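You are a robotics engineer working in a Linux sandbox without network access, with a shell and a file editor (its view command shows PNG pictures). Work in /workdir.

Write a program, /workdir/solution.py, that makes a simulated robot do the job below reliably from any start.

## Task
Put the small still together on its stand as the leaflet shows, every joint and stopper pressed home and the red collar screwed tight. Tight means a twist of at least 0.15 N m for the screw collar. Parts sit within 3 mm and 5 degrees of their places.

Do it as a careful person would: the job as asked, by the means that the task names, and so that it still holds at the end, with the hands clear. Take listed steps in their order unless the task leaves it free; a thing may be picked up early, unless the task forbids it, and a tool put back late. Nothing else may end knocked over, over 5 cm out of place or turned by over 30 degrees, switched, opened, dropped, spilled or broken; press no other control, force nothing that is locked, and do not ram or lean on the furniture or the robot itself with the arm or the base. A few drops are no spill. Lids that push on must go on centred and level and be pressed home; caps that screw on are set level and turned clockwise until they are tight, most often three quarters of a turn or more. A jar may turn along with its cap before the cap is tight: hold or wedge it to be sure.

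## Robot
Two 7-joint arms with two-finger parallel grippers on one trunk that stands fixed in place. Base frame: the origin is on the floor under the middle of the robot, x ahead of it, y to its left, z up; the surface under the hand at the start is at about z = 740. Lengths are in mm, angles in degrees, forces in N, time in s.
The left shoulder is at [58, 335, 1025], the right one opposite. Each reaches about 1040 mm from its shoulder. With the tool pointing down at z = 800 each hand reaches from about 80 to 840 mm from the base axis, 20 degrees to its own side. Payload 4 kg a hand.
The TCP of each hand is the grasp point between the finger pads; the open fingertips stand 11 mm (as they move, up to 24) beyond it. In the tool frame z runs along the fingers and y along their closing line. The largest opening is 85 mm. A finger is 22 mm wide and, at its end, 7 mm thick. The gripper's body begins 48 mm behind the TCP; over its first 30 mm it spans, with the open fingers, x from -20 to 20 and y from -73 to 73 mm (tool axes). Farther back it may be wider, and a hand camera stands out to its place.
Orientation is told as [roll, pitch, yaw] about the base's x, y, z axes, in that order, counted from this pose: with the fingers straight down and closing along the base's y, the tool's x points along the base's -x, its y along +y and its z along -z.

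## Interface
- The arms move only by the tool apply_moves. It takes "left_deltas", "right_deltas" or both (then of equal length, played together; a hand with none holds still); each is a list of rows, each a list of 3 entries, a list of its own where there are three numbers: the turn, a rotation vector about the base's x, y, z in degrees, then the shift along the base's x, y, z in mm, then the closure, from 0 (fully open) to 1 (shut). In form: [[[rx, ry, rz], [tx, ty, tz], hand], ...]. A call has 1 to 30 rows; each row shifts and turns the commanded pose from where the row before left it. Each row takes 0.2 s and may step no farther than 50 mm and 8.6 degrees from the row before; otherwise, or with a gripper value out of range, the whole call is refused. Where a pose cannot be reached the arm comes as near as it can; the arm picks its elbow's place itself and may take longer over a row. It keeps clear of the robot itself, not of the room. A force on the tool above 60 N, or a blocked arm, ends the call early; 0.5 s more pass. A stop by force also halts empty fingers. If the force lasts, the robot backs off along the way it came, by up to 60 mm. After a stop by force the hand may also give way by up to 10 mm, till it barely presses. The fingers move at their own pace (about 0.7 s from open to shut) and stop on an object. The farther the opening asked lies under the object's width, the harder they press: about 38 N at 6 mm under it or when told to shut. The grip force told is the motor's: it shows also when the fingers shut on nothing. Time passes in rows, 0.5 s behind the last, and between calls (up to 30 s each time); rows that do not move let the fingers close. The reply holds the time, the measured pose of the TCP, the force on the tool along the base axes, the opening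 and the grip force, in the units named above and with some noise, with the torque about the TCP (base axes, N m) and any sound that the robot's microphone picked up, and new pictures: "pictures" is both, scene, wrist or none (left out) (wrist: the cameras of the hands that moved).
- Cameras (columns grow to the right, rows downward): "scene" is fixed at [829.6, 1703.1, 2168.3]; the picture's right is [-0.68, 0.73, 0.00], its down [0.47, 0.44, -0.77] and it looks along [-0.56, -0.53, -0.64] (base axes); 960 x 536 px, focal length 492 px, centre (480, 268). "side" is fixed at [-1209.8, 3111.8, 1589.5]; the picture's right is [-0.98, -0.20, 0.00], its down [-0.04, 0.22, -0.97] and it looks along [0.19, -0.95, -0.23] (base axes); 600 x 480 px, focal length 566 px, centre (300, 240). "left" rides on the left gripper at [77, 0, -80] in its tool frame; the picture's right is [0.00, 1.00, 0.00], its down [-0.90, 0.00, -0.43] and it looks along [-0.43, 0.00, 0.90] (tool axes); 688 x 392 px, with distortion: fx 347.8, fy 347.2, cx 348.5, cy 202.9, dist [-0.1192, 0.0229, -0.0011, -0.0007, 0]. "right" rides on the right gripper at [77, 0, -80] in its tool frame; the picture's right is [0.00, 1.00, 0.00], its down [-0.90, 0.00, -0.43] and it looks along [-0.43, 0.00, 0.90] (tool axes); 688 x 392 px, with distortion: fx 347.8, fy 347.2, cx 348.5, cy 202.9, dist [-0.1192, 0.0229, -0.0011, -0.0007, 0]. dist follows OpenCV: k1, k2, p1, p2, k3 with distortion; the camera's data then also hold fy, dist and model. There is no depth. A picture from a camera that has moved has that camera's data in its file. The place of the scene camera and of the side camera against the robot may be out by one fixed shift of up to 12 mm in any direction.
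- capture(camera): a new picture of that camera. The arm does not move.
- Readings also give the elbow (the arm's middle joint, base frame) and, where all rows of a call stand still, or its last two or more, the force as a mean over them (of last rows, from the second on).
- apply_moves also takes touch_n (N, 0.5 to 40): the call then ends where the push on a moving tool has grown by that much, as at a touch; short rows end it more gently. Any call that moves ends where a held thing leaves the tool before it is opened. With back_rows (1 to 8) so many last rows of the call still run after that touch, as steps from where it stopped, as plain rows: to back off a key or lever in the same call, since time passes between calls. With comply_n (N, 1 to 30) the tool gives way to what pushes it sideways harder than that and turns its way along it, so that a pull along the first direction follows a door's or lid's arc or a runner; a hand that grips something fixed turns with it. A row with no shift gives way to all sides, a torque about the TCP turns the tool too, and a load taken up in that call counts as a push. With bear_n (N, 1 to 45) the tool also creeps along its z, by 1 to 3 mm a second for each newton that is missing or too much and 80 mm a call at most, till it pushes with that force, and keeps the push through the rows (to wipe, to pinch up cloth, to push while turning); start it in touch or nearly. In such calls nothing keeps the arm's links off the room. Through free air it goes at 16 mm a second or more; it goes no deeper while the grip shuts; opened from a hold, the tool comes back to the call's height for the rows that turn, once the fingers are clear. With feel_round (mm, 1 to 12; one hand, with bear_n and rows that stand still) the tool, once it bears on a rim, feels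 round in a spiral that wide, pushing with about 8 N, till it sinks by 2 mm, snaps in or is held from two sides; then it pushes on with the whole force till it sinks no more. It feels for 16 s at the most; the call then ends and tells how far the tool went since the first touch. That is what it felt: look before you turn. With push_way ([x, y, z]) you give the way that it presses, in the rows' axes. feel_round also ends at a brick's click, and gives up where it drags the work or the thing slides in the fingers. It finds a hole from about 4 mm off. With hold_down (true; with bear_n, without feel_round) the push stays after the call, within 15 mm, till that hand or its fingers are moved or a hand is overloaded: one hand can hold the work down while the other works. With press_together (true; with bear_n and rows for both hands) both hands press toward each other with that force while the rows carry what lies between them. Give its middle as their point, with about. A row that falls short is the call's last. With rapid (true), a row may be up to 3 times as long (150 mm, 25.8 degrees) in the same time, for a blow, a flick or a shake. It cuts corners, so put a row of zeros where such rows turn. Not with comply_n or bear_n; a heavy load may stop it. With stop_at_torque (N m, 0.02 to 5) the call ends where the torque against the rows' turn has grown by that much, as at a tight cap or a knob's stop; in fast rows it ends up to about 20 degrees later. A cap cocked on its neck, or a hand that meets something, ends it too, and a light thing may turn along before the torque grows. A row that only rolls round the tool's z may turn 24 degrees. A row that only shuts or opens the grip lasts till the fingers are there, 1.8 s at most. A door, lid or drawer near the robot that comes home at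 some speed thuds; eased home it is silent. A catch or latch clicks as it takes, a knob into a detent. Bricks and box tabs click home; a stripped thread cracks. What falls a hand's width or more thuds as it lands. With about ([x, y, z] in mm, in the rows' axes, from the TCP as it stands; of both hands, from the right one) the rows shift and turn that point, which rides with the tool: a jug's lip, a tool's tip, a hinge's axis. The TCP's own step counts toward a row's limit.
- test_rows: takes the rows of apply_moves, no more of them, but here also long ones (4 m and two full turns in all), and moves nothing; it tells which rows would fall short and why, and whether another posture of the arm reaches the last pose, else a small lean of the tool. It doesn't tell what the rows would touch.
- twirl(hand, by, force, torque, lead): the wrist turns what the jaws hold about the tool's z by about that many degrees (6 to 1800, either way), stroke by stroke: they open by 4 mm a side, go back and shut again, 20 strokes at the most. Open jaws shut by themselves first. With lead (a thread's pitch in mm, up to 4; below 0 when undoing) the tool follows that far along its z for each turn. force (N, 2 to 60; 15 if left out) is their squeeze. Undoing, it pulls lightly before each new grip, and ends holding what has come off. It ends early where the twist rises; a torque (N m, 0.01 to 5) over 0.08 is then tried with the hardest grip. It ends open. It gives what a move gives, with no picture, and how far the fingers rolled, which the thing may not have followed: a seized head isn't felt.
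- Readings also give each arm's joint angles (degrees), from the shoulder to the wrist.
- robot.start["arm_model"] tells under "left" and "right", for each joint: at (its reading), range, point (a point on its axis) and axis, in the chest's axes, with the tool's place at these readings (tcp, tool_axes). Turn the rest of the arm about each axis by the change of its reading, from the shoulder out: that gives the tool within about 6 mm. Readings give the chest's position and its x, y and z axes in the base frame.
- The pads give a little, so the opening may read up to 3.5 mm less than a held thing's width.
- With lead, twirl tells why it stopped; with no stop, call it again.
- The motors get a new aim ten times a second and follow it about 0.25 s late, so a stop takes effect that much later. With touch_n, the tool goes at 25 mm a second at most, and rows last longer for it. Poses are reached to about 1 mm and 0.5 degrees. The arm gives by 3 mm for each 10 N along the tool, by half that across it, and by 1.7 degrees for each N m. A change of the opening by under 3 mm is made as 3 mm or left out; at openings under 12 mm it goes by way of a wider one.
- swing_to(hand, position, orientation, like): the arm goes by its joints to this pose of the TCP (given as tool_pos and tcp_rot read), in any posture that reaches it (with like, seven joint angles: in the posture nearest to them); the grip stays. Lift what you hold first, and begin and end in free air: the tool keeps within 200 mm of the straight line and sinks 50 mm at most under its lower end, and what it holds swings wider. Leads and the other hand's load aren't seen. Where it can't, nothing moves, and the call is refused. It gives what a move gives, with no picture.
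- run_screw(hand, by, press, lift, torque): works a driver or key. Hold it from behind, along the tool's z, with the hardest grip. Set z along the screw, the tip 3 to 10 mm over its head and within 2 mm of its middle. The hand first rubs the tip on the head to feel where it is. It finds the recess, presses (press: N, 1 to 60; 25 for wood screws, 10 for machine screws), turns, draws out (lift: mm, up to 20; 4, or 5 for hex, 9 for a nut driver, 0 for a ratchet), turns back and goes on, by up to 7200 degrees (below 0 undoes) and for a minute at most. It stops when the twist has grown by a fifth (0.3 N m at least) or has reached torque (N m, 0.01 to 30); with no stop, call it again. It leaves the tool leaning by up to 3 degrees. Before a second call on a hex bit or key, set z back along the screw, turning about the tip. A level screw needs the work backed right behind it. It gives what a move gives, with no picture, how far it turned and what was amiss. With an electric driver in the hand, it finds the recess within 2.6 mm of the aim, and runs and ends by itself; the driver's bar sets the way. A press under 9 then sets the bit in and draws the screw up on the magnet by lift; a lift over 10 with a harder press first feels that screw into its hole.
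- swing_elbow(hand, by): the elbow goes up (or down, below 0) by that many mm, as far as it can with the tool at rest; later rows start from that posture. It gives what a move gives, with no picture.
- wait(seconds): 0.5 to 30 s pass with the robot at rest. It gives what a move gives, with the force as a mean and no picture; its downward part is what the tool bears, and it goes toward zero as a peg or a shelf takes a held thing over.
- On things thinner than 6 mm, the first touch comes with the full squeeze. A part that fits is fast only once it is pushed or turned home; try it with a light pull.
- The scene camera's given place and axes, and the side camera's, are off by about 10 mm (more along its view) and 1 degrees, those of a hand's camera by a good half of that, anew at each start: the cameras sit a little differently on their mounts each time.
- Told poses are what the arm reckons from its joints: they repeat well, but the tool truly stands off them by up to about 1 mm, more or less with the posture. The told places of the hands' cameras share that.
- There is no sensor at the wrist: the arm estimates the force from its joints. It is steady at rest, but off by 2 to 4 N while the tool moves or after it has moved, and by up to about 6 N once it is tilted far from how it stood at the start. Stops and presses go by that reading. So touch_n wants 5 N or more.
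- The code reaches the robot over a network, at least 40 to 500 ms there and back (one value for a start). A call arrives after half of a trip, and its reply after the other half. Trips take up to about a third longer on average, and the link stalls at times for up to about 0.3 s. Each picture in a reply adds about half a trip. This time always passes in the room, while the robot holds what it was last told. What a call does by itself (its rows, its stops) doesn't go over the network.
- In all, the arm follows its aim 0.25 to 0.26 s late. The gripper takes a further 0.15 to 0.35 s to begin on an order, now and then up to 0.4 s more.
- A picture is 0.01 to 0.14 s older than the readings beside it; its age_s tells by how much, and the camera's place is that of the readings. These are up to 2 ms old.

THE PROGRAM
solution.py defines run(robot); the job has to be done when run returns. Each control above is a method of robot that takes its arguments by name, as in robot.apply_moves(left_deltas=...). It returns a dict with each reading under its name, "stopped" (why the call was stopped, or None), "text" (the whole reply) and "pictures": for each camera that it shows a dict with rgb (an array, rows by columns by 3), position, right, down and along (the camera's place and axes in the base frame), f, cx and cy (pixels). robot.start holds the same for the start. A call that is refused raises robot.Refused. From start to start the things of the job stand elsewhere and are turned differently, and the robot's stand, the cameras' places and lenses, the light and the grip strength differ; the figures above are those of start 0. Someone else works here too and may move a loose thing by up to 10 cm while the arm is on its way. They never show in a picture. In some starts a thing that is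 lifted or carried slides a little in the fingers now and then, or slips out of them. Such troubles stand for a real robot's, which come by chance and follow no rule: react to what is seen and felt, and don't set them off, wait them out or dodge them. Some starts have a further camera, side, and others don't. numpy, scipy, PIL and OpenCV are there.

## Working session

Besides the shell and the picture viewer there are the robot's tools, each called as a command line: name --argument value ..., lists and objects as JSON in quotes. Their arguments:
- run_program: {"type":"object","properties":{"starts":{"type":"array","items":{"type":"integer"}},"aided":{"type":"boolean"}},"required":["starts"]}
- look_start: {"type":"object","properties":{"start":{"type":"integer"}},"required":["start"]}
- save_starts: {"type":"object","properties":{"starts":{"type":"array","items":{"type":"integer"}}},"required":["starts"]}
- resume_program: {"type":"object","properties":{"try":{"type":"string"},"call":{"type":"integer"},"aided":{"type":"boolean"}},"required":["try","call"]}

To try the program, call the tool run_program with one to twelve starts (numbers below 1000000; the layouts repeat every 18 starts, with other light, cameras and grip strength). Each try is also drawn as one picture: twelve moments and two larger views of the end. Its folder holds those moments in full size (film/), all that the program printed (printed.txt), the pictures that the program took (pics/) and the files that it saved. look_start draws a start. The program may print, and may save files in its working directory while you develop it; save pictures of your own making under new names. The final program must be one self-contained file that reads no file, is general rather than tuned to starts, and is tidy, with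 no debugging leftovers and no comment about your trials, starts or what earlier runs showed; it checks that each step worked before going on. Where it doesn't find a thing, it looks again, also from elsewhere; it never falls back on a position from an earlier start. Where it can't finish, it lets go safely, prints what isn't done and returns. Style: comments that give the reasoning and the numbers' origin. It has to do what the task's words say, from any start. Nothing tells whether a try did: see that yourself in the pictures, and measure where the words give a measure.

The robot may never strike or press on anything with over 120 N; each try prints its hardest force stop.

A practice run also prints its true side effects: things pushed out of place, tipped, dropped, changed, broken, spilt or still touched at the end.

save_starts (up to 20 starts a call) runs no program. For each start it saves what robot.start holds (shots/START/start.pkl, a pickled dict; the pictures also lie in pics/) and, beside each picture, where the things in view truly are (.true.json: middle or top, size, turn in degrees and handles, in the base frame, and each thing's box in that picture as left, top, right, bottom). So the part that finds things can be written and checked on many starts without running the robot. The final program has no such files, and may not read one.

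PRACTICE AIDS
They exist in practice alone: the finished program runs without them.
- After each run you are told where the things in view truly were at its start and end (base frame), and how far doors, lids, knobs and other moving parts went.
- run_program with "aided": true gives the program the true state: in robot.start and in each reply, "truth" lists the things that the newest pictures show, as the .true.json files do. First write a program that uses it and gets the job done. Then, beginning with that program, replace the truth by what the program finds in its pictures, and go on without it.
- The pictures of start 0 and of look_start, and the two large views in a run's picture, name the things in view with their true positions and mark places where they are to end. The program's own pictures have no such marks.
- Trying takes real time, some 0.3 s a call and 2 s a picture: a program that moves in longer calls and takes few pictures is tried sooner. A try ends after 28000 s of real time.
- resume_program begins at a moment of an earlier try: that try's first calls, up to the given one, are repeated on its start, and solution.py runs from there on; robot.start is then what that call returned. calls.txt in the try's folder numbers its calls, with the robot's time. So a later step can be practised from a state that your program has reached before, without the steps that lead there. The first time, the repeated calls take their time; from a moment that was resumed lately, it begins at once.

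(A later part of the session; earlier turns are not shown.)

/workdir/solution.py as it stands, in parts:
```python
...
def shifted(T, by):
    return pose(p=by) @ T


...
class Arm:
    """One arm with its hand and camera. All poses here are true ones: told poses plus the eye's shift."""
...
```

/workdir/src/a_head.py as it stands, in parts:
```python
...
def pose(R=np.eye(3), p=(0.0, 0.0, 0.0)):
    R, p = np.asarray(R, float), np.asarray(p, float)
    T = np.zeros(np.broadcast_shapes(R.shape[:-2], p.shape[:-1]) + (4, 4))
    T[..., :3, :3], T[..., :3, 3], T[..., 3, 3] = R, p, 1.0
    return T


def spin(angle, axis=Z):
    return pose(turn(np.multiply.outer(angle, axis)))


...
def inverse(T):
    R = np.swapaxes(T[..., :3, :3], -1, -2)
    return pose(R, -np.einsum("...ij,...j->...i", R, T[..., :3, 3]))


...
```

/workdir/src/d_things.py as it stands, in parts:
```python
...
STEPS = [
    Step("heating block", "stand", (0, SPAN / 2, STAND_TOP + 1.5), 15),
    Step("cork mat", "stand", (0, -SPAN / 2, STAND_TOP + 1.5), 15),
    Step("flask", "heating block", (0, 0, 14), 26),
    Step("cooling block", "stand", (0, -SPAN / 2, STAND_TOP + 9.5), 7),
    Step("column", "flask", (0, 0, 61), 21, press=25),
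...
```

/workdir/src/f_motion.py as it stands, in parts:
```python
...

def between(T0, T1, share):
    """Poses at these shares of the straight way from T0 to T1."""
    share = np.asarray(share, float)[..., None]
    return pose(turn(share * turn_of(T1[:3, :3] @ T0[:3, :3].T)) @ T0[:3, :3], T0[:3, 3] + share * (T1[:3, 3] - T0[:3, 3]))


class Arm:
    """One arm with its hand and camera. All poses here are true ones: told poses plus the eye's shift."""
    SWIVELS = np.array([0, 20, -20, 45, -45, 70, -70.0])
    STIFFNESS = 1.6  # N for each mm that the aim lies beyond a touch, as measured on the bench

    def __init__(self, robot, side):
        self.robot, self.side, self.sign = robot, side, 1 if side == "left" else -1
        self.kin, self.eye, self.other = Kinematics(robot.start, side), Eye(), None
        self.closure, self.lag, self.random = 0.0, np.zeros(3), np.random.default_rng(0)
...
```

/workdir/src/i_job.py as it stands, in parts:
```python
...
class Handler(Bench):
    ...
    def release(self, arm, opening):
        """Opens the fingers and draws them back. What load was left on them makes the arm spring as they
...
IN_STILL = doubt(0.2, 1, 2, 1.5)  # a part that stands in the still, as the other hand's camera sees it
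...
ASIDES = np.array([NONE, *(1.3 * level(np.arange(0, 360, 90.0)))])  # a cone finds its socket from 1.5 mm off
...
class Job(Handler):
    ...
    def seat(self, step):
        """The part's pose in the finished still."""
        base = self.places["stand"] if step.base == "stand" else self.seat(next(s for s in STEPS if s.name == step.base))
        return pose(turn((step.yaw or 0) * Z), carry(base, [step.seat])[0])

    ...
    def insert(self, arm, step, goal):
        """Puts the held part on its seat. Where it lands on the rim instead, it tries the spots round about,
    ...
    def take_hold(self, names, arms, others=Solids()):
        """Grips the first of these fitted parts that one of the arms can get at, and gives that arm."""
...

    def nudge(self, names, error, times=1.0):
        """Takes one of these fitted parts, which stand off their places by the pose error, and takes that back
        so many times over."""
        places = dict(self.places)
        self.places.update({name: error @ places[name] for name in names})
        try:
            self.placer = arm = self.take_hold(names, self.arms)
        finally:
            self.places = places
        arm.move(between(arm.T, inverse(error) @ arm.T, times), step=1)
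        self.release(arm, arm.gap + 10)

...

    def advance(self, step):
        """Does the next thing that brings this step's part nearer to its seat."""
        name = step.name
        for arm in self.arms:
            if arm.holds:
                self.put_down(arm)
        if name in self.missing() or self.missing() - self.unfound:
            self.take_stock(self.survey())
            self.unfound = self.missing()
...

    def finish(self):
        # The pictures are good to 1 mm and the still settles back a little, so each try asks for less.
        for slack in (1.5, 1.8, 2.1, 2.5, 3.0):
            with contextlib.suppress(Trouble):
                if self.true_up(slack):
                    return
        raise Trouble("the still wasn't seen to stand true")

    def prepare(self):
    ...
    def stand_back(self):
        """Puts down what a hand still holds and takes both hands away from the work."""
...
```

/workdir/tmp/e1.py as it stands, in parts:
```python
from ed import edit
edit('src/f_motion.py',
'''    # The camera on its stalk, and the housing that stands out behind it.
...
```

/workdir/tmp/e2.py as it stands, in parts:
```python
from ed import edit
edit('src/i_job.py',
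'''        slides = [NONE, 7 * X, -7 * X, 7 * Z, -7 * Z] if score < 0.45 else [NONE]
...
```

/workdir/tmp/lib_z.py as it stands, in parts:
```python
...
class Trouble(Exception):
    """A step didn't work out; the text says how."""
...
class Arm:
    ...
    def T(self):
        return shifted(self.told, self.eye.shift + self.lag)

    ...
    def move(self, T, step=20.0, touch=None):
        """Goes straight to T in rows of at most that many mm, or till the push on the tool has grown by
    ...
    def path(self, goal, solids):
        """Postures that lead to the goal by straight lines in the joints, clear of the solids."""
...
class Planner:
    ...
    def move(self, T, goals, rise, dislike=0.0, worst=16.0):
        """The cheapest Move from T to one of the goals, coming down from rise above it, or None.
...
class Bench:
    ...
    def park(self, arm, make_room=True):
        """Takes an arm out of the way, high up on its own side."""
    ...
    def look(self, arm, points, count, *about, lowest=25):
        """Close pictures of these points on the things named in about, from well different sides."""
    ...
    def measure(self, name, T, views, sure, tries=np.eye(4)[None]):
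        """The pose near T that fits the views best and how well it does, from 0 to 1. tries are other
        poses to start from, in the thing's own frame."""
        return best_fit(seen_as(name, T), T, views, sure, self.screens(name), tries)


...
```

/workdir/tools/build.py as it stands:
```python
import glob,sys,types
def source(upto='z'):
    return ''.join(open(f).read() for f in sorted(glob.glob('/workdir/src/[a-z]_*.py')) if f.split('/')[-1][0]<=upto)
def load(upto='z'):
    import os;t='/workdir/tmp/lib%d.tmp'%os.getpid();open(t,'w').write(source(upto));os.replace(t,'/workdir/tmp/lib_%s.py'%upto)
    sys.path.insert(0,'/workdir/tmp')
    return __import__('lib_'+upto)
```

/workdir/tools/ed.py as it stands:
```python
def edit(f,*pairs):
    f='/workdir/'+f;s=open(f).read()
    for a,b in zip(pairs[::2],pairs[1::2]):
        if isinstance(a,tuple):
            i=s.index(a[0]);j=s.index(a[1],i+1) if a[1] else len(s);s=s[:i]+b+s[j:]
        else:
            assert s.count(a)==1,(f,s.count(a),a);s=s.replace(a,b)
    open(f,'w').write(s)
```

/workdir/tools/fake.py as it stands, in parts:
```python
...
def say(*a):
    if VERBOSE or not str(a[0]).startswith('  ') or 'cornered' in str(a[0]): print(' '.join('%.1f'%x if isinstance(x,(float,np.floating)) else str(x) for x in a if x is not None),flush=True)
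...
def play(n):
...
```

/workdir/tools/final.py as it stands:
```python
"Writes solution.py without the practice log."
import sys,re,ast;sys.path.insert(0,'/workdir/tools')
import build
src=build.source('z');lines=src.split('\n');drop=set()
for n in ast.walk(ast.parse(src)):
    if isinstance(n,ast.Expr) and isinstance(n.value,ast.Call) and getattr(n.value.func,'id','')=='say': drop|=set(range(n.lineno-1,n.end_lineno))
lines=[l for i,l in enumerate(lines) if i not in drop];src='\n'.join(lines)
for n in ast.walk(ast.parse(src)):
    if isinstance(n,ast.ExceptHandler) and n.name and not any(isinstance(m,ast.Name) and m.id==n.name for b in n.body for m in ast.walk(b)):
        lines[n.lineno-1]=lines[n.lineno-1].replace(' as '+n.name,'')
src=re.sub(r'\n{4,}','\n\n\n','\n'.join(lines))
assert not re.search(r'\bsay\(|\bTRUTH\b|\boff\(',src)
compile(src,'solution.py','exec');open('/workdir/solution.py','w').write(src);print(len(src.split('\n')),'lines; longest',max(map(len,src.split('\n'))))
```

```bash
cd /workdir && cat > tmp/w1.py <<'E'
import pickle,glob,numpy as np,collections,sys
np.set_printoptions(precision=1,suppress=True,linewidth=200)
runs=sorted(glob.glob('runs/02[134]_*')+glob.glob('runs/01[78]_*'))
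early=collections.defaultdict(list)
for r in runs:
    S=sorted(glob.glob(r+'/v*.pkl'));last=None;row={}
    for f in S[12::2]:
        try: d=pickle.load(open(f,'rb'))
        except Exception: continue
        t=d['truth'];F=d['fitted']
        if not t or not F or 'stand' not in d['places']: continue
        st=d['places']['stand'][:3,3];st=np.array([round((st[0]-45)/50)*50+45,round((st[1]-12.5)/50)*50+12.5,0])
        c=lambda n,dy:(np.array(t[n]['centre'])-st-(0,dy,0))[:2] if n in t else np.full(2,np.nan)
        row[F[-1]]=np.r_[c('heating block',60),c('boiling flask',60),c('cooling block',-60),c('graduated receiver',-60),c('fractionating column',60),c('still bridge',0),t['still bridge']['centre'][2] if 'still bridge' in t else np.nan]
    for k,v in row.items(): early[k].append(v)
print('hb(x y) flask cb recv column bridge(x y z)')
for k,v in early.items():
    v=np.array(v,float);v[np.abs(v)>6]=np.where(np.abs(v-1000)<5,v-1000,np.nan)[np.abs(v)>6]
    print('%-14s'%k,len(v),'mean',np.nanmean(v,0),'\n                  sd  ',np.nanstd(v,0),'\n                  max ',np.nanmax(np.abs(v),0))
E
timeout 200 python tmp/w1.py 2>/dev/null; grep -n -i -E "snap|heard" runs/025_start30[0-3]/say.txt | cut -c1-150 | head -40
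```

```text
hb(x y) flask cb recv column bridge(x y z)
heating block  47 mean [ 0.  -0.4 -1.6  nan  nan  nan -6.   nan -0.5  nan -1.   nan  nan] 
                  sd   [0.  0.3 0.5 nan nan nan 0.  nan 2.5 nan 0.  nan nan] 
                  max  [0.  0.5 2.  nan nan nan 6.  nan 3.  nan 1.  nan nan]
cork mat       47 mean [ 0.  -0.4  0.1 -0.2  nan  nan -6.   nan -0.5  nan -1.   nan  nan] 
                  sd   [0.  0.3 0.7 0.6 nan nan 0.  nan 2.5 nan 0.  nan nan] 
                  max  [0.  0.5 2.  1.5 nan nan 6.  nan 3.  nan 1.  nan nan]
flask          47 mean [ 0.  -0.3  0.3 -0.2  0.3  0.2 -6.   nan -0.5  nan -1.   nan  nan] 
                  sd   [0.  0.4 0.5 0.6 0.7 0.6 0.  nan 2.5 nan 0.  nan nan] 
                  max  [0.  0.5 1.  1.5 2.  1.5 6.  nan 3.  nan 1.  nan nan]
cooling block  47 mean [ 0.  -0.3  0.3 -0.2  0.  -0.4 -6.   nan  0.1 -0.1 -1.   nan  nan] 
                  sd   [0.  0.4 0.5 0.6 0.  0.4 0.  nan 0.9 0.9 0.  nan nan] 
                  max  [0.  0.5 1.  1.5 0.  0.5 6.  nan 2.  2.5 1.  nan nan]
column         46 mean [ 0.  -0.2  0.  -0.   0.  -0.4  0.3  0.   0.  -0.1 -1.   nan  nan] 
                  sd   [0.  0.4 0.5 0.6 0.  0.3 0.6 0.6 0.5 0.6 0.  nan nan] 
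                  max  [0.  0.5 1.  1.5 0.  0.5 2.  1.5 1.  1.5 1.  nan nan]
receiver       46 mean [ 0.  -0.2  0.  -0.   0.  -0.4  0.1 -0.6  0.  -0.1 -1.   nan  nan] 
                  sd   [0.  0.4 0.5 0.6 0.  0.2 0.5 0.5 0.5 0.6 0.  nan nan] 
                  max  [0.  0.5 1.  1.5 0.  0.5 1.  1.5 1.  1.5 1.  nan nan]
gauze          45 mean [ 0.  -0.3  0.  -0.1  0.  -0.4  0.1 -0.6  0.  -0.1 -1.   nan  nan] 
                  sd   [0.  0.4 0.4 0.6 0.  0.3 0.5 0.5 0.4 0.6 0.  nan nan] 
                  max  [0.  0.5 1.  1.5 0.  0.5 1.  1.5 1.  1.5 1.  nan nan]
adaptor        45 mean [ 0.  -0.3  0.  -0.1  0.  -0.3  0.4 -0.1  0.  -0.1 -1.   nan  nan] 
                  sd   [0.  0.4 0.4 0.6 0.2 0.4 0.6 0.6 0.4 0.6 0.  nan nan] 
                  max  [0.  0.5 1.  1.5 1.  0.5 1.  1.5 1.  1.5 1.  nan nan]
sleeve         45 mean [ 0.  -0.3  0.  -0.2  0.  -0.3  0.4 -0.1  0.  -0.1 -1.   nan  nan] 
                  sd   [0.  0.4 0.4 0.5 0.2 0.4 0.6 0.6 0.4 0.5 0.  nan nan] 
                  max  [0.  0.5 1.  1.5 1.  0.5 1.  1.5 1.  1.5 1.  nan nan]
condenser      45 mean [ 0.  -0.3  0.  -0.2  0.  -0.3  0.4  0.1  0.  -0.1 -1.   nan  nan] 
                  sd   [0.  0.4 0.4 0.5 0.  0.4 0.6 0.6 0.4 0.5 0.  nan nan] 
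                  max  [0.  0.5 1.  1.5 0.  0.5 1.  1.5 1.  1.5 1.  nan nan]
drying tube    45 mean [ 0.  -0.3  0.  -0.2  0.   0.  -0.  -0.7  0.  -0.1  0.  -0.2  nan] 
                  sd   [0.  0.4 0.4 0.5 0.  0.5 0.3 0.9 0.4 0.5 0.6 1.4 nan] 
                  max  [0.  0.5 1.  1.5 0.  0.5 1.  1.5 1.  1.5 1.  2.5 nan]
bridge         45 mean [ 0.  -0.2  0.  -0.3  0.  -0.   0.1  0.2  0.  -0.6  0.2 -1.3  0. ] 
                  sd   [0.  0.4 0.4 0.5 0.  0.5 0.5 0.6 0.4 0.5 0.6 0.6 0.1] 
                  max  [0.  0.5 1.  1.5 0.  0.5 1.  1.5 1.  1.5 1.  2.5 1. ]
plug           43 mean [ 0.  -0.3  0.  -0.7  0.   0.   0.   0.3  0.  -1.3 -0.  -2.   0. ] 
                  sd   [0.  0.4 0.3 0.6 0.  0.5 0.  0.6 0.3 0.6 0.4 0.7 0. ] 
                  max  [0.  0.5 1.  1.5 0.  0.5 0.  1.5 1.  2.5 1.  3.5 0. ]
bush           41 mean [ 0.  -0.4  0.1 -0.9  0.   0.   0.   0.3  0.1 -1.2  0.1 -1.7  0. ] 
                  sd   [0.  0.4 0.3 0.5 0.  0.5 0.  0.5 0.3 0.5 0.4 0.6 0. ] 
                  max  [0.  0.5 1.  1.5 0.  0.5 0.  1.5 1.  2.5 1.  2.5 0. ]
stopper        40 mean [ 0.  -0.3  0.  -0.2  0.  -0.1  0.2 -0.4  0.  -1.2  0.1 -2.2  0. ] 
                  sd   [0.  0.4 0.2 0.5 0.  0.5 0.4 0.3 0.  0.4 0.4 0.5 0. ] 
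                  max  [0.  0.5 1.  1.5 0.  0.5 1.  1.5 0.  1.5 1.  2.5 0. ]
collar         40 mean [ 0.  -0.5  0.2 -1.1  0.  -0.2  0.1 -0.5  0.3 -1.8  0.1 -2.6  0. ] 
                  sd   [0.  0.2 0.4 0.5 0.  0.5 0.3 0.2 0.4 0.5 0.4 0.4 0. ] 
                  max  [0.  0.5 1.  1.5 0.  0.5 1.  1.5 1.  2.5 1.  3.5 0. ]
thermometer    40 mean [ 0.  -0.1  0.  -0.5  0.  -0.1  0.  -0.4  0.1 -1.3  0.1 -2.2  0. ] 
                  sd   [0.  0.5 0.3 0.4 0.  0.5 0.5 0.5 0.4 0.5 0.5 0.4 0. ] 
                  max  [0.  0.5 1.  1.5 0.  0.5 1.  1.5 1.  2.5 1.  2.5 0. ]
runs/025_start300/say.txt:51:236  note heard: snap
runs/025_start300/say.txt:87:386  note heard: snap
runs/025_start300/say.txt:111:490  note heard: snap
runs/025_start300/say.txt:125:555  note heard: snap
runs/025_start300/say.txt:152:657  note heard: snap
runs/025_start300/say.txt:160:672  note heard: thud | stopped (right hand): the held thing left the tool; the commanded pose is now the measured one
runs/025_start300/say.txt:180:748  note heard: snap
runs/025_start300/say.txt:204:863  note heard: snap
runs/025_start301/say.txt:53:226  note heard: snap
runs/025_start301/say.txt:73:301  note heard: thud
runs/025_start301/say.txt:91:388  note heard: snap
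runs/025_start301/say.txt:121:512  note heard: snap
runs/025_start301/say.txt:131:550  note heard: snap
runs/025_start301/say.txt:153:645  note heard: snap
runs/025_start301/say.txt:164:681  note heard: snap
runs/025_start301/say.txt:195:812  note heard: snap
runs/025_start302/say.txt:53:237  note heard: snap
runs/025_start302/say.txt:81:348  note heard: snap
runs/025_start302/say.txt:114:515  note heard: snap
runs/025_start302/say.txt:131:585  note heard: snap
runs/025_start302/say.txt:158:686  note heard: snap
runs/025_start302/say.txt:180:772  note heard: snap
runs/025_start302/say.txt:211:903  note heard: snap
runs/025_start303/say.txt:57:260  note heard: snap
runs/025_start303/say.txt:95:427  note heard: snap
runs/025_start303/say.txt:120:539  note heard: snap
runs/025_start303/say.txt:130:579  note heard: snap
runs/025_start303/say.txt:158:689  note heard: snap
runs/025_start303/say.txt:170:728  note heard: snap
runs/025_start303/say.txt:194:831  note heard: snap
```

```bash
cd /workdir && awk '/ bridge (left|right) True/{f=1} f' runs/025_start301/say.txt | cut -c1-220 | head -75; for d in runs/009* runs/010* runs/015* runs/021* runs/023*; do echo "$d $(stat -c %y $d/solution.py | cut -c12-19) $(stat -c %y $d/printed.txt | cut -c12-19) $(tail -1 $d/calls.txt)"; done | awk 'NR<=7 || NR%4==0'
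```

```text
563 bridge left True 6.08 [544.5 -147.8 959.5] 90.00 tilts 60.00 80.22 @1073
570  seen 0.66 [[-0.8 2.5 -1 ]]
572  seen 0.58 [[0 -0.9 -0.7]]
574  grip 13.90 12.00 [3.4 0.5 0.2]
577  refused swing_to it found no way there; nothing moved
594  tower 0.46 -94.06 2.82
594  mouth 0.66 [-0.1 0 0.3]
594  mouth 0.70 [0.6 0.5 -1.1]
594  held 0.38 [-0.2 -0.3 0.6 0.7 2.1 -1.4] 0.42 [-0.5 -0.8 0.6 1.1 2 -1.3]
594  -> 0.52
601  low 0.71 [0.4 -3.1 0.2]
605  low 11.91 [1.6 -2.6 -1.3]
606  low 0.61 [3 -2.4 3.2]
615  press -0.3:6 -0.5:10 -1.0:12 -1.5:15 -1.6:18 -1.5:22 -1.6:25 -0.4:4 0.1:2 [1.7 -4.5]
618  after 0.20 [-1.2 -0.2 2.6] 0.98
630  after 0.50 [-0.3 -0.3 0.9] 0.63 0.50 0.66
630  over right 2.86 8.00 3.98
639  low 1.13 [0.4 -1.8 1.5]
645  note heard: snap
646  press -0.3:5 -0.5:9 -0.7:13 -1.0:15 -1.1:20 -2.0:22 -1.3:3 [0 -1.3]
646  pressed on -0.17
647 plug right True 6.30 [544.5 -192.8 930 ] 90.00 tilts 0.00 90.00 @1230
651  seen 0.70 [[-0.5 -1.1 -0.7]]
653  seen 0.75 [[-0.2 -0.2 -1 ]]
655  grip 16.30 17.60 [1.2 -1.9 0.9]
671  mouth 0.51 [4.5 -3.1 2.8]
671  held 0.48 [-0.1 0 0 0.6 0.2 0.9] 0.53 [-4.9 -0.3 0 0.7 -1.1 0.8]
671  -> 0.60
678  low 6.67 [-3.5 -0.9 3.3]
681  note heard: snap
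682  press -0.3:8 -1.2:11 -5.4:9 -5.1:4 [-3.9 -3.6]
685 bush right True 4.37 [544.5 -27.8 1034.5] 45.00 tilts 15.00 15.00 @1292
689  seen 0.70 [[0 -0.9 -0.2]]
691  seen 0.69 [[0.1 -0.3 -0.1]]
693  grip 9.60 12.60 [-1.2 -2 4.8]
704  mouth 0.58 [2.1 -1.9 1 ]
704  held 0.11 [0 0 0 -1.1 0.9 1.1] 0.33 [-2.3 -8.1 0 1.6 0.1 6.9]
704  -> 0.33
711  low -1.37 [0.9 -0.9 4.1]
715  after 0.67 [1.1 -2.2 2.9] 0.15
728  after 0.53 [1.9 -1.1 0.1] 1.47 0.54 8.33
728  over right 2.85 8.00 2.06
737  low -2.00 [1 -2 2.8]
744  press -0.9:6 -1.6:9 -2.3:12 -2.6:14 -2.9:17 -1.4:6 -0.6:4 [0.7 -1.7]
744  pressed on -2.60
745 stopper left False 15.65 [445.4 380 745.6] 0.00 tilts 61.61 61.96 @1402
750  seen 0.67 [[0.7 -1.3 -0.3]]
752  seen 0.61 [[-0.1 0.1 -0.1]]
754  grip 30.80 30.80 [0.8 -3.6 0.3]
768  held 0.56 [0 0 -0.1 -0.2 -0.1 0.1] 0.57 [0.2 -0.3 -0.4 -0.2 0.1 0 ]
768  -> 0.44
772  low -0.28 [2.8 -3.2 3 ]
775 stopper left True 4.41 [544.5 -147.8 1002.5] -30.00 tilts 27.00 45.00 @1466
784  seen 0.63 [[-0.9 -5 -0.5]]
786  seen 0.55 [[0.5 0.6 -0.2]]
788  grip 22.30 23.00 [0.9 -1.2 -2.1]
801  mouth 0.46 [-0.1 0.5 -0.6]
801  held 0.28 [0.1 0.2 0 -1.7 0.5 1.5] 0.40 [1.9 3.1 0 -2.3 1.8 1.4]
801  -> 0.40
808  low 1.93 [0.1 -3.2 4.5]
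812  note heard: snap
815  press -0.3:10 -0.6:11 -0.8:15 -1.8:16 -1.9:6 -1.8:4 -1.6:2 [0.8 -0.8]
817 collar right True 2.25 [544.5 -27.8 1037.3] 0.00 tilts 15.00 15.00 @1543
821  seen 0.68 [[-0.1 -0.9 -0.5]]
823  seen 0.66 [[0 0 -0.4]]
825  grip 25.90 26 [1.6 -1.7 -0.1]
839  mouth 0.54 [2 -2.4 0.6]
839  held 0.50 [0.1 0.2 0 0.3 -0.1 0.8] 0.56 [1.5 2.8 0 -0.1 0 0.9]
839  -> 0.74
846  low 8.00 [2.3 -3.2 2.6]
849  after 0.72 [0.3 -3.3 7 ] 1.03
861  after 0.75 [1.6 -2.4 8.5] 0.87 0.70 1.64
861  over left 4.18 0.00 13.07
867  holder bridge right 4.08 30.00 [-6 0 61.5] 24.60 [-1 0 0]
872  grip 24.40 [1.1 -1.3 0.7]
runs/009_start12 11:33:44 11:55:55 527 1070.8 s swing_to
runs/009_start13 11:33:44 11:56:12 606 1192.7 s apply_moves
runs/009_start8 11:33:44 11:46:03 315 633.7 s swing_to
runs/010_start0 12:37:06 13:52:05 1561 2794.2 s swing_to
runs/010_start12 12:37:06 12:56:06 447 949.1 s apply_moves
runs/010_start13 12:37:05 13:01:04 516 1190.3 s capture
runs/010_start8 12:37:06 12:58:11 527 1112.1 s apply_moves
runs/015_start19 15:48:57 16:14:14 403 868.4 s swing_to
runs/015_start26 15:48:06 16:12:42 373 827.4 s swing_to
runs/015_start32 15:48:04 16:10:18 323 720.8 s swing_to
runs/021_start101 22:35:45 23:39:52 978 2090.9 s swing_to
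runs/021_start91 22:36:18 23:24:41 918 2092.1 s swing_to
runs/021_start96 22:36:51 23:40:37 966 2270.6 s swing_to
runs/023_start108 01:24:57 02:23:38 925 2001.4 s swing_to
runs/023_start112 01:25:37 02:28:43 1057 2203.3 s swing_to
runs/023_start118 01:25:35 01:55:17 574 1174.0 s swing_to
```

```bash
cd /workdir && PYTHONPATH=tools python - <<'E'
from ed import edit
s=open('src/i_job.py').read()
a=s.index('    def nudge(self');b=s.index('    def advance(self')
s=s[:a]+'''    def nudge(self, names, change, error=np.eye(4)):
        """Takes one of these fitted parts, which stand off their places by the pose error, and moves it by the pose change."""
        places = dict(self.places)
        self.places.update({name: error @ places[name] for name in names})
        try:
            self.placer = arm = self.take_hold(names, self.arms)
        finally:
            self.places = places
        arm.move(change @ arm.T, step=1)
        self.release(arm, arm.gap + 10)

    def sight_still(self):
        """How far the still's top is off its place along the stand, and the plug from beside the stopper across it."""
        steps = [step for step in STEPS if step.name in ("plug", "stopper", "collar")]
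        seats = np.array([self.seat(step) for step in steps])
        views = self.look(self.placer.other, seats[:, :3, 3] + 15 * Z, 3, "plug", "stopper", "collar", "bridge", "drying tube", "thermometer")
        fits = [self.measure(step.name, T, views, IN_STILL, pose(p=3 * ASIDES)) for step, T in zip(steps, seats)]
        say("  still", *(x for step, (T, score), seat in zip(steps, fits, seats) for x in (score, T[:3, 3] - seat[:3, 3], off(step.name, T))))
        if min(score for _, score in fits) < 0.15:
            raise Trouble("the finished still can't be made out")
        plug, stopper, collar = (T[:3, 3] - seat[:3, 3] for (T, _), seat in zip(fits, seats))
        return (stopper + collar)[1] / 2, (plug - stopper)[0]

    def true_up(self, slack):
        """Pressing the plug and the stopper home turns the cold tower and tilts the whole still toward it, each
        by up to 4 mm. Tells whether both are within that many mm; else it puts one of them right."""
        drawn, turned = self.sight_still()
        say("  true up", drawn, turned)
        if abs(turned) > slack:
            axis = self.places["receiver"]
            error = axis @ spin(np.degrees(turned / 45)) @ inverse(axis)  # the side arm is 45 mm long
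            self.nudge(("drying tube", "plug"), inverse(error), error)
        elif abs(drawn) > slack:
            # Its own weight brings the tilt back, so its foot is slid over instead, as far as the block's 2 mm of play allow.
            self.nudge(("flask", "column"), pose(p=-np.clip(drawn, -2.5, 2.5) * Y))
        else:
            return True
        return False

'''+s[b:]
open('src/i_job.py','w').write(s)
edit('src/i_job.py','''        for slack in (1.5, 1.8, 2.1, 2.5, 3.0):
            with contextlib.suppress(Trouble):
                if self.true_up(slack):
                    return
        raise Trouble("the still wasn't seen to stand true")
''','''        for slack in (1.6, 1.8, 2.1, 2.4):
            with contextlib.suppress(Trouble):
                if self.true_up(slack):
                    return
        if np.abs(self.sight_still()).max() > 3:
            raise Trouble("the still stands more than 3 mm off its place")
''')
E
sed -n 80,120p tools/fake.py
cat > tmp/w2.py <<'E'
import sys;sys.path.insert(0,'/workdir/tools')
import fake
from fake import *
fake.VERBOSE=True
for n in map(int,sys.argv[1:]):
    r,j=play(n);print('== layout',n,j.places['stand'][:2,3].round())
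    for st in STEPS: j.places[st.name]=j.seat(st);j.fitted.append(st.name)
    j.places['condenser']=j.places['condenser']
    for a in j.arms: j.park(a)
    seq=iter([(-3,0.5),(-1,2.5),(-1,0.5)]);j.sight_still=lambda:next(seq)
    t=time.time()
    for k in range(3):
        try: j.true_up(1.6)
        except Trouble as e: print('!!',e)
    j.stand_back();print('cpu',round(time.time()-t),'robot',round(r.t))
E
(timeout 200 python tmp/w2.py 0 1 2 3 4 5 6 7 8 > tmp/w2a.txt 2>&1 &); sleep 2; timeout 200 python tmp/w2.py 9 10 11 12 13 14 15 16 17 > tmp/w2b.txt 2>&1; sleep 3; cat tmp/w2a.txt tmp/w2b.txt | grep -v -E "grip|true up"
```

```text
            for a in j.arms: a.holds=None;r.width[a.side]=0
    for err in (pose(p=(0,-2.5,0)),'turn',None):
        def meas(name,T,*a,**k):
            if err is None: return T,0.8
            if isinstance(err,str): return (shifted(T,3*X) if name=='plug' else T),0.8
            return err@T,0.8
        j.measure=meas
        try: print('true_up',j.true_up(1.5))
        except Trouble as e: print('!! true_up',repr(e))
    j.stand_back()
    print('robot %.0f s, %d calls, %d pics, cpu %.0f'%(r.t,r.calls,r.pics,time.time()-t0))
== layout 0 [545.  13.]
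  holder flask left 3.0 45.0 [ 0.  10.4 56.8] 40.0 [ 1. -0.  0.]
  holder drying tube right 2.3 45.0 [ -3.  -11.1  50.8] 22 [-1.   0.2  0. ]
cpu 41 robot 68
== layout 1 [596.  61.]
  holder flask left 3.0 45.0 [ 0.  10.4 56.8] 40.0 [ 1. -0.  0.]
  holder drying tube right 2.3 45.0 [-5.7 -9.9 50.8] 22 [-0.9  0.5  0. ]
cpu 41 robot 63
== layout 2 [544.  12.]
  holder flask left 3.0 45.0 [ 0.  10.4 56.8] 40.0 [ 1. -0.  0.]
  holder drying tube right 2.3 45.0 [  3.  -11.1  50.8] 22 [1.  0.3 0. ]
cpu 41 robot 55
== layout 3 [545. -89.]
  holder flask right 3.0 45.0 [-5.2  9.  56.8] 40.0 [0.9 0.5 0. ]
  holder drying tube right 2.3 45.0 [-5.7 -9.9 50.8] 22 [-0.9  0.5  0. ]
cpu 42 robot 51
== layout 4 [545.  62.]
  holder flask left 3.0 45.0 [ 0.  10.4 56.8] 40.0 [ 1. -0.  0.]
== layout 9 [595. -37.]
  holder flask left 3.0 45.0 [ 0.  10.4 56.8] 40.0 [ 1. -0.  0.]
  holder drying tube right 2.3 45.0 [-5.7 -9.9 50.8] 22 [-0.9  0.5  0. ]
cpu 40 robot 60
== layout 10 [545.  12.]
  holder flask left 3.0 45.0 [ 0.  10.4 56.8] 40.0 [ 1. -0.  0.]
  holder drying tube right 2.3 45.0 [ -3.  -11.1  50.8] 22 [-1.   0.2  0. ]
cpu 40 robot 65
== layout 11 [595. -39.]
  holder flask left 3.0 45.0 [ 0.  10.4 56.8] 40.0 [ 1. -0.  0.]
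  holder drying tube right 2.3 45.0 [-5.7 -9.9 50.8] 22 [-0.9  0.5  0. ]
cpu 41 robot 64
== layout 12 [595. -38.]
  holder flask left 3.0 45.0 [ 0.  10.4 56.8] 40.0 [ 1. -0.  0.]
  holder drying tube right 2.3 45.0 [-5.7 -9.9 50.8] 22 [-0.9  0.5  0. ]
cpu 42 robot 53
== layout 13 [543. -87.]
  holder flask right 3.0 45.0 [-5.2  9.  56.8] 40.0 [0.9 0.5 0. ]
```

```bash
cd /workdir && python - <<'E'
import pickle,glob,re,numpy as np
# x offset of the drying tube's stored place vs. the plug offset seen after a nudge of the drying tube
for r in sorted(glob.glob('runs/02[135]_*')):
    try: L=open(r+'/say.txt').read().split('\n')
    except Exception: continue
    U=[list(map(float,l.split()[3:5])) for l in L if ' true up ' in l]
    if len(U)<2: continue
    d=pickle.load(open(sorted(glob.glob(r+'/s*.pkl'))[-1],'rb'))['places']
    after=[b[1] for a,b,s in zip(U,U[1:],(1.5,1.8,2.1,2.5)) if abs(a[1])>s]
    if after: print(r,'stored x %.1f'%(d['drying tube'][0,3]-d['stand'][0,3]),'before',U[0][1],'after',after)
E
PYTHONPATH=tools python - <<'E'
from ed import edit
edit('src/i_job.py','''    def finish(self):
''','''    def finish(self):
        """Sets the finished still true; all that is seen from here on is measured from the parts' seats."""
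        self.places.update({step.name: self.seat(step) for step in STEPS})
''')
E
cat tmp/w2a.txt tmp/w2b.txt | grep -E "layout|flask|column|!!" | tail -22
```

```text
runs/021_start101 stored x 2.2 before 1.89 after [1.28]
runs/021_start102 stored x -0.6 before 3.37 after [-0.16]
runs/021_start92 stored x 0.5 before 2.4 after [0.96]
runs/021_start94 stored x 0.9 before 3.51 after [0.81]
runs/021_start97 stored x 0.0 before 2.04 after [0.39]
runs/021_start98 stored x 0.6 before 1.72 after [0.74]
runs/021_start99 stored x 0.3 before 2.82 after [-0.33]
runs/023_start110 stored x 0.9 before 2.51 after [1.09]
runs/023_start112 stored x -4.4 before -2.44 after [-2.49, -0.84]
runs/023_start113 stored x -0.7 before 3.64 after [-0.54]
runs/023_start115 stored x -0.4 before 1.6 after [-0.58]
runs/023_start122 stored x -1.1 before 1.52 after [-0.63]
runs/025_start300 stored x 1.1 before 3.07 after [1.53]
runs/025_start302 stored x 4.8 before 2.06 after [0.14]
runs/025_start306 stored x -1.4 before -1.13 after [-0.83]
runs/025_start307 stored x -1.6 before -1.75 after [-0.84]
runs/025_start309 stored x -2.7 before 1.07 after [0.2]
== layout 0 [545.  13.]
  holder flask left 3.0 45.0 [ 0.  10.4 56.8] 40.0 [ 1. -0.  0.]
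== layout 1 [596.  61.]
  holder flask left 3.0 45.0 [ 0.  10.4 56.8] 40.0 [ 1. -0.  0.]
== layout 2 [544.  12.]
  holder flask left 3.0 45.0 [ 0.  10.4 56.8] 40.0 [ 1. -0.  0.]
== layout 3 [545. -89.]
  holder flask right 3.0 45.0 [-5.2  9.  56.8] 40.0 [0.9 0.5 0. ]
== layout 4 [545.  62.]
  holder flask left 3.0 45.0 [ 0.  10.4 56.8] 40.0 [ 1. -0.  0.]
== layout 9 [595. -37.]
  holder flask left 3.0 45.0 [ 0.  10.4 56.8] 40.0 [ 1. -0.  0.]
== layout 10 [545.  12.]
  holder flask left 3.0 45.0 [ 0.  10.4 56.8] 40.0 [ 1. -0.  0.]
== layout 11 [595. -39.]
  holder flask left 3.0 45.0 [ 0.  10.4 56.8] 40.0 [ 1. -0.  0.]
== layout 12 [595. -38.]
  holder flask left 3.0 45.0 [ 0.  10.4 56.8] 40.0 [ 1. -0.  0.]
== layout 13 [543. -87.]
  holder flask right 3.0 45.0 [-5.2  9.  56.8] 40.0 [0.9 0.5 0. ]
```

```bash
cd /workdir && cat > tmp/w3.py <<'E'
import sys;sys.path.insert(0,'/workdir/tools')
import fake
from fake import *
fake.VERBOSE=True
n=int(sys.argv[1]);r,j=play(n);print('== layout',n,j.places['stand'][:2,3].round())
for st in STEPS: j.places[st.name]=j.seat(st);j.fitted.append(st.name)
for a in j.arms: j.park(a)
seq=iter([(0,-3,0),(3,-1,0),(2.5,-1,0),(2.5,-1,0),(1,-1,0)] if n==17 else [(0,-3,0),(0,-1,0)]);cur=[None]
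def meas(name,T,*a,**k):
    if name=='plug': cur[0]=np.array(next(seq),float)
    return shifted(T,cur[0]*((1,1,1) if name=='plug' else (0,1,1))),0.8
j.measure=meas
mv=Arm.move
def move(a,T,step=20.0,touch=None):
    if step==1: print('   nudge',T[:3,3]-a.T[:3,3])
    return mv(a,T,step,touch)
Arm.move=move
j.finish();j.stand_back();print('done',round(r.t))
E
(timeout 150 python tmp/w3.py 16 > tmp/w3a.txt 2>&1 &); sleep 2; timeout 150 python tmp/w3.py 17; cat tmp/w3a.txt; python tools/final.py && rm -rf tmp/src_027 && cp -r src tmp/src_027 && cp solution.py tmp/final_027.py && diff tmp/final_026.py solution.py
```

```text
== layout 17 [646. 113.]
  still 0.8 [ 0. -3.  0.] 0.8 [ 0. -3.  0.] 0.8 [ 0. -3.  0.]
  true up -3.0 0.0
  holder flask left 3.0 45.0 [ 0.  10.4 56.8] 40.0 [ 1. -0.  0.]
  grip 40.0 [0. 0. 0.]
   nudge [0.  2.5 0. ]
  still 0.8 [ 3. -1.  0.] 0.8 [ 0. -1.  0.] 0.8 [ 0. -1.  0.]
  true up -1.0 3.0
  holder drying tube right 2.3 45.0 [ -0.  -11.5  50.8] 22 [1.  0.1 0. ]
  grip 22 [0. 0. 0.]
   nudge [-3.8 -0.1  0. ]
  still 0.8 [ 2.5 -1.   0. ] 0.8 [ 0. -1.  0.] 0.8 [ 0. -1.  0.]
  true up -1.0 2.5
  holder drying tube right 2.3 45.0 [-5.7 -9.9 50.8] 22 [-0.9  0.5  0. ]
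  grip 22 [0. 0. 0.]
   nudge [-3.1  0.2 -0. ]
  still 0.8 [ 2.5 -1.   0. ] 0.8 [ 0. -1.  0.] 0.8 [ 0. -1.  0.]
  true up -1.0 2.5
  holder drying tube right 2.3 45.0 [-5.7 -9.9 50.8] 22 [-0.9  0.5  0. ]
  grip 22 [0. 0. 0.]
   nudge [-3.1  0.2 -0. ]
  still 0.8 [ 1. -1.  0.] 0.8 [ 0. -1.  0.] 0.8 [ 0. -1.  0.]
done 203
== layout 16 [594. 113.]
  still 0.8 [ 0. -3.  0.] 0.8 [ 0. -3.  0.] 0.8 [ 0. -3.  0.]
  true up -3.0 0.0
  holder flask left 3.0 45.0 [ 0.  10.4 56.8] 40.0 [ 1. -0.  0.]
  grip 40.0 [0. 0. 0.]
   nudge [0.  2.5 0. ]
  still 0.8 [ 0. -1.  0.] 0.8 [ 0. -1.  0.] 0.8 [ 0. -1.  0.]
  true up -1.0 0.0
done 74
2424 lines; longest 147
2281,2283c2281,2282
<     def nudge(self, names, error, times=1.0):
<         """Takes one of these fitted parts, which stand off their places by the pose error, and takes that back
<         so many times over."""
---
>     def nudge(self, names, change, error=np.eye(4)):
>         """Takes one of these fitted parts, which stand off their places by the pose error, and moves it by the pose change."""
2290c2289
<         arm.move(between(arm.T, inverse(error) @ arm.T, times), step=1)
---
>         arm.move(change @ arm.T, step=1)
2293,2295c2292,2293
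<     def true_up(self, slack):
<         """Pressing the plug and the stopper home turns the cold tower and draws the whole still toward it, each
<         by up to 4 mm. Tells whether both are within about that many mm; else it puts one of them right."""
---
>     def sight_still(self):
>         """How far the still's top is off its place along the stand, and the plug from beside the stopper across it."""
2302,2308c2300,2313
<         plug, stopper, collar = (T[:3, 3] for T, _ in fits)
<         drawn, axis = (stopper + collar - seats[1:, :3, 3].sum(0))[1] / 2, pose(p=stopper)
<         if abs(plug - stopper)[0] > slack:
<             self.nudge(("drying tube", "plug"), axis @ spin(heading(plug - stopper) + 90) @ inverse(axis))
<         elif abs(drawn) > slack + 0.8:
<             # Under its own weight the still settles 1 to 2 mm that way, and it springs back by a third of a push.
<             self.nudge(("bridge",), pose(p=drawn * Y), 1.5)
---
>         plug, stopper, collar = (T[:3, 3] - seat[:3, 3] for (T, _), seat in zip(fits, seats))
>         return (stopper + collar)[1] / 2, (plug - stopper)[0]
> 
>     def true_up(self, slack):
>         """Pressing the plug and the stopper home turns the cold tower and tilts the whole still toward it, each
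>         by up to 4 mm. Tells whether both are within that many mm; else it puts one of them right."""
>         drawn, turned = self.sight_still()
>         if abs(turned) > slack:
>             axis = self.places["receiver"]
>             error = axis @ spin(np.degrees(turned / 45)) @ inverse(axis)  # the side arm is 45 mm long
>             self.nudge(("drying tube", "plug"), inverse(error), error)
>         elif abs(drawn) > slack:
>             # Its own weight brings the tilt back, so its foot is slid over instead, as far as the block's 2 mm of play allow.
>             self.nudge(("flask", "column"), pose(p=-np.clip(drawn, -2.5, 2.5) * Y))
2370a2376,2377
>         """Sets the finished still true; all that is seen from here on is measured from the parts' seats."""
>         self.places.update({step.name: self.seat(step) for step in STEPS})
2372c2379
<         for slack in (1.5, 1.8, 2.1, 2.5, 3.0):
---
>         for slack in (1.6, 1.8, 2.1, 2.4):
2376c2383,2384
<         raise Trouble("the still wasn't seen to stand true")
---
>         if np.abs(self.sight_still()).max() > 3:
>             raise Trouble("the still stands more than 3 mm off its place")
```

```bash
cd /workdir && grep -n "between(" solution.py; if [ $(grep -c "between(" solution.py | head -1) ] && [ $(grep -E "(^|[^_])between\(" solution.py | wc -l) -eq 1 ]; then python - <<'E'
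s=open('src/f_motion.py').read();a=s.index('def between(');b=s.index('class Arm:');open('src/f_motion.py','w').write(s[:a]+s[b:])
E
fi; python tools/final.py; grep -n -E "(^|[^_])between\(" solution.py; python - <<'E'
import ast,builtins,importlib.util
src=open('solution.py').read();t=ast.parse(src)
sp=importlib.util.spec_from_file_location('s','solution.py');m=importlib.util.module_from_spec(sp);sp.loader.exec_module(m)
stored={n.id for n in ast.walk(t) if isinstance(n,ast.Name) and not isinstance(n.ctx,ast.Load)}|{a.arg for a in ast.walk(t) if isinstance(a,ast.arg)}|{n.name for n in ast.walk(t) if isinstance(n,(ast.FunctionDef,ast.ExceptHandler))}
used={n.id for n in ast.walk(t) if isinstance(n,ast.Name) and isinstance(n.ctx,ast.Load)};attrs={n.attr for n in ast.walk(t) if isinstance(n,ast.Attribute)}
print('undefined',used-stored-set(vars(m))-set(dir(builtins)))
print('unused',[n.name for n in ast.walk(t) if isinstance(n,(ast.FunctionDef,ast.ClassDef)) and n.name not in used|attrs and not n.name.startswith('__')])
E
rm -rf tmp/src_027; cp -r src tmp/src_027; cp solution.py tmp/final_027.py
```

```text
70:def angle_between(a, b):
168:        bend = angle_between(elbow, to_wrist - elbow)
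1000:def between(T0, T1, share):
1311:        up = T[2, :3] if angle_between(T[2, :3], r.b - r.a) % 172 > 8 else X
1480:        off = angle_between(rest[2, :3], T[2, :3])
2262:            if T is not None and (angle_between(T[:3, 2], Z) > 15 or name in SQUAT and np.linalg.norm((T - self.places[name])[:2, 3]) > 5):
2418 lines; longest 147
undefined set()
unused []
```

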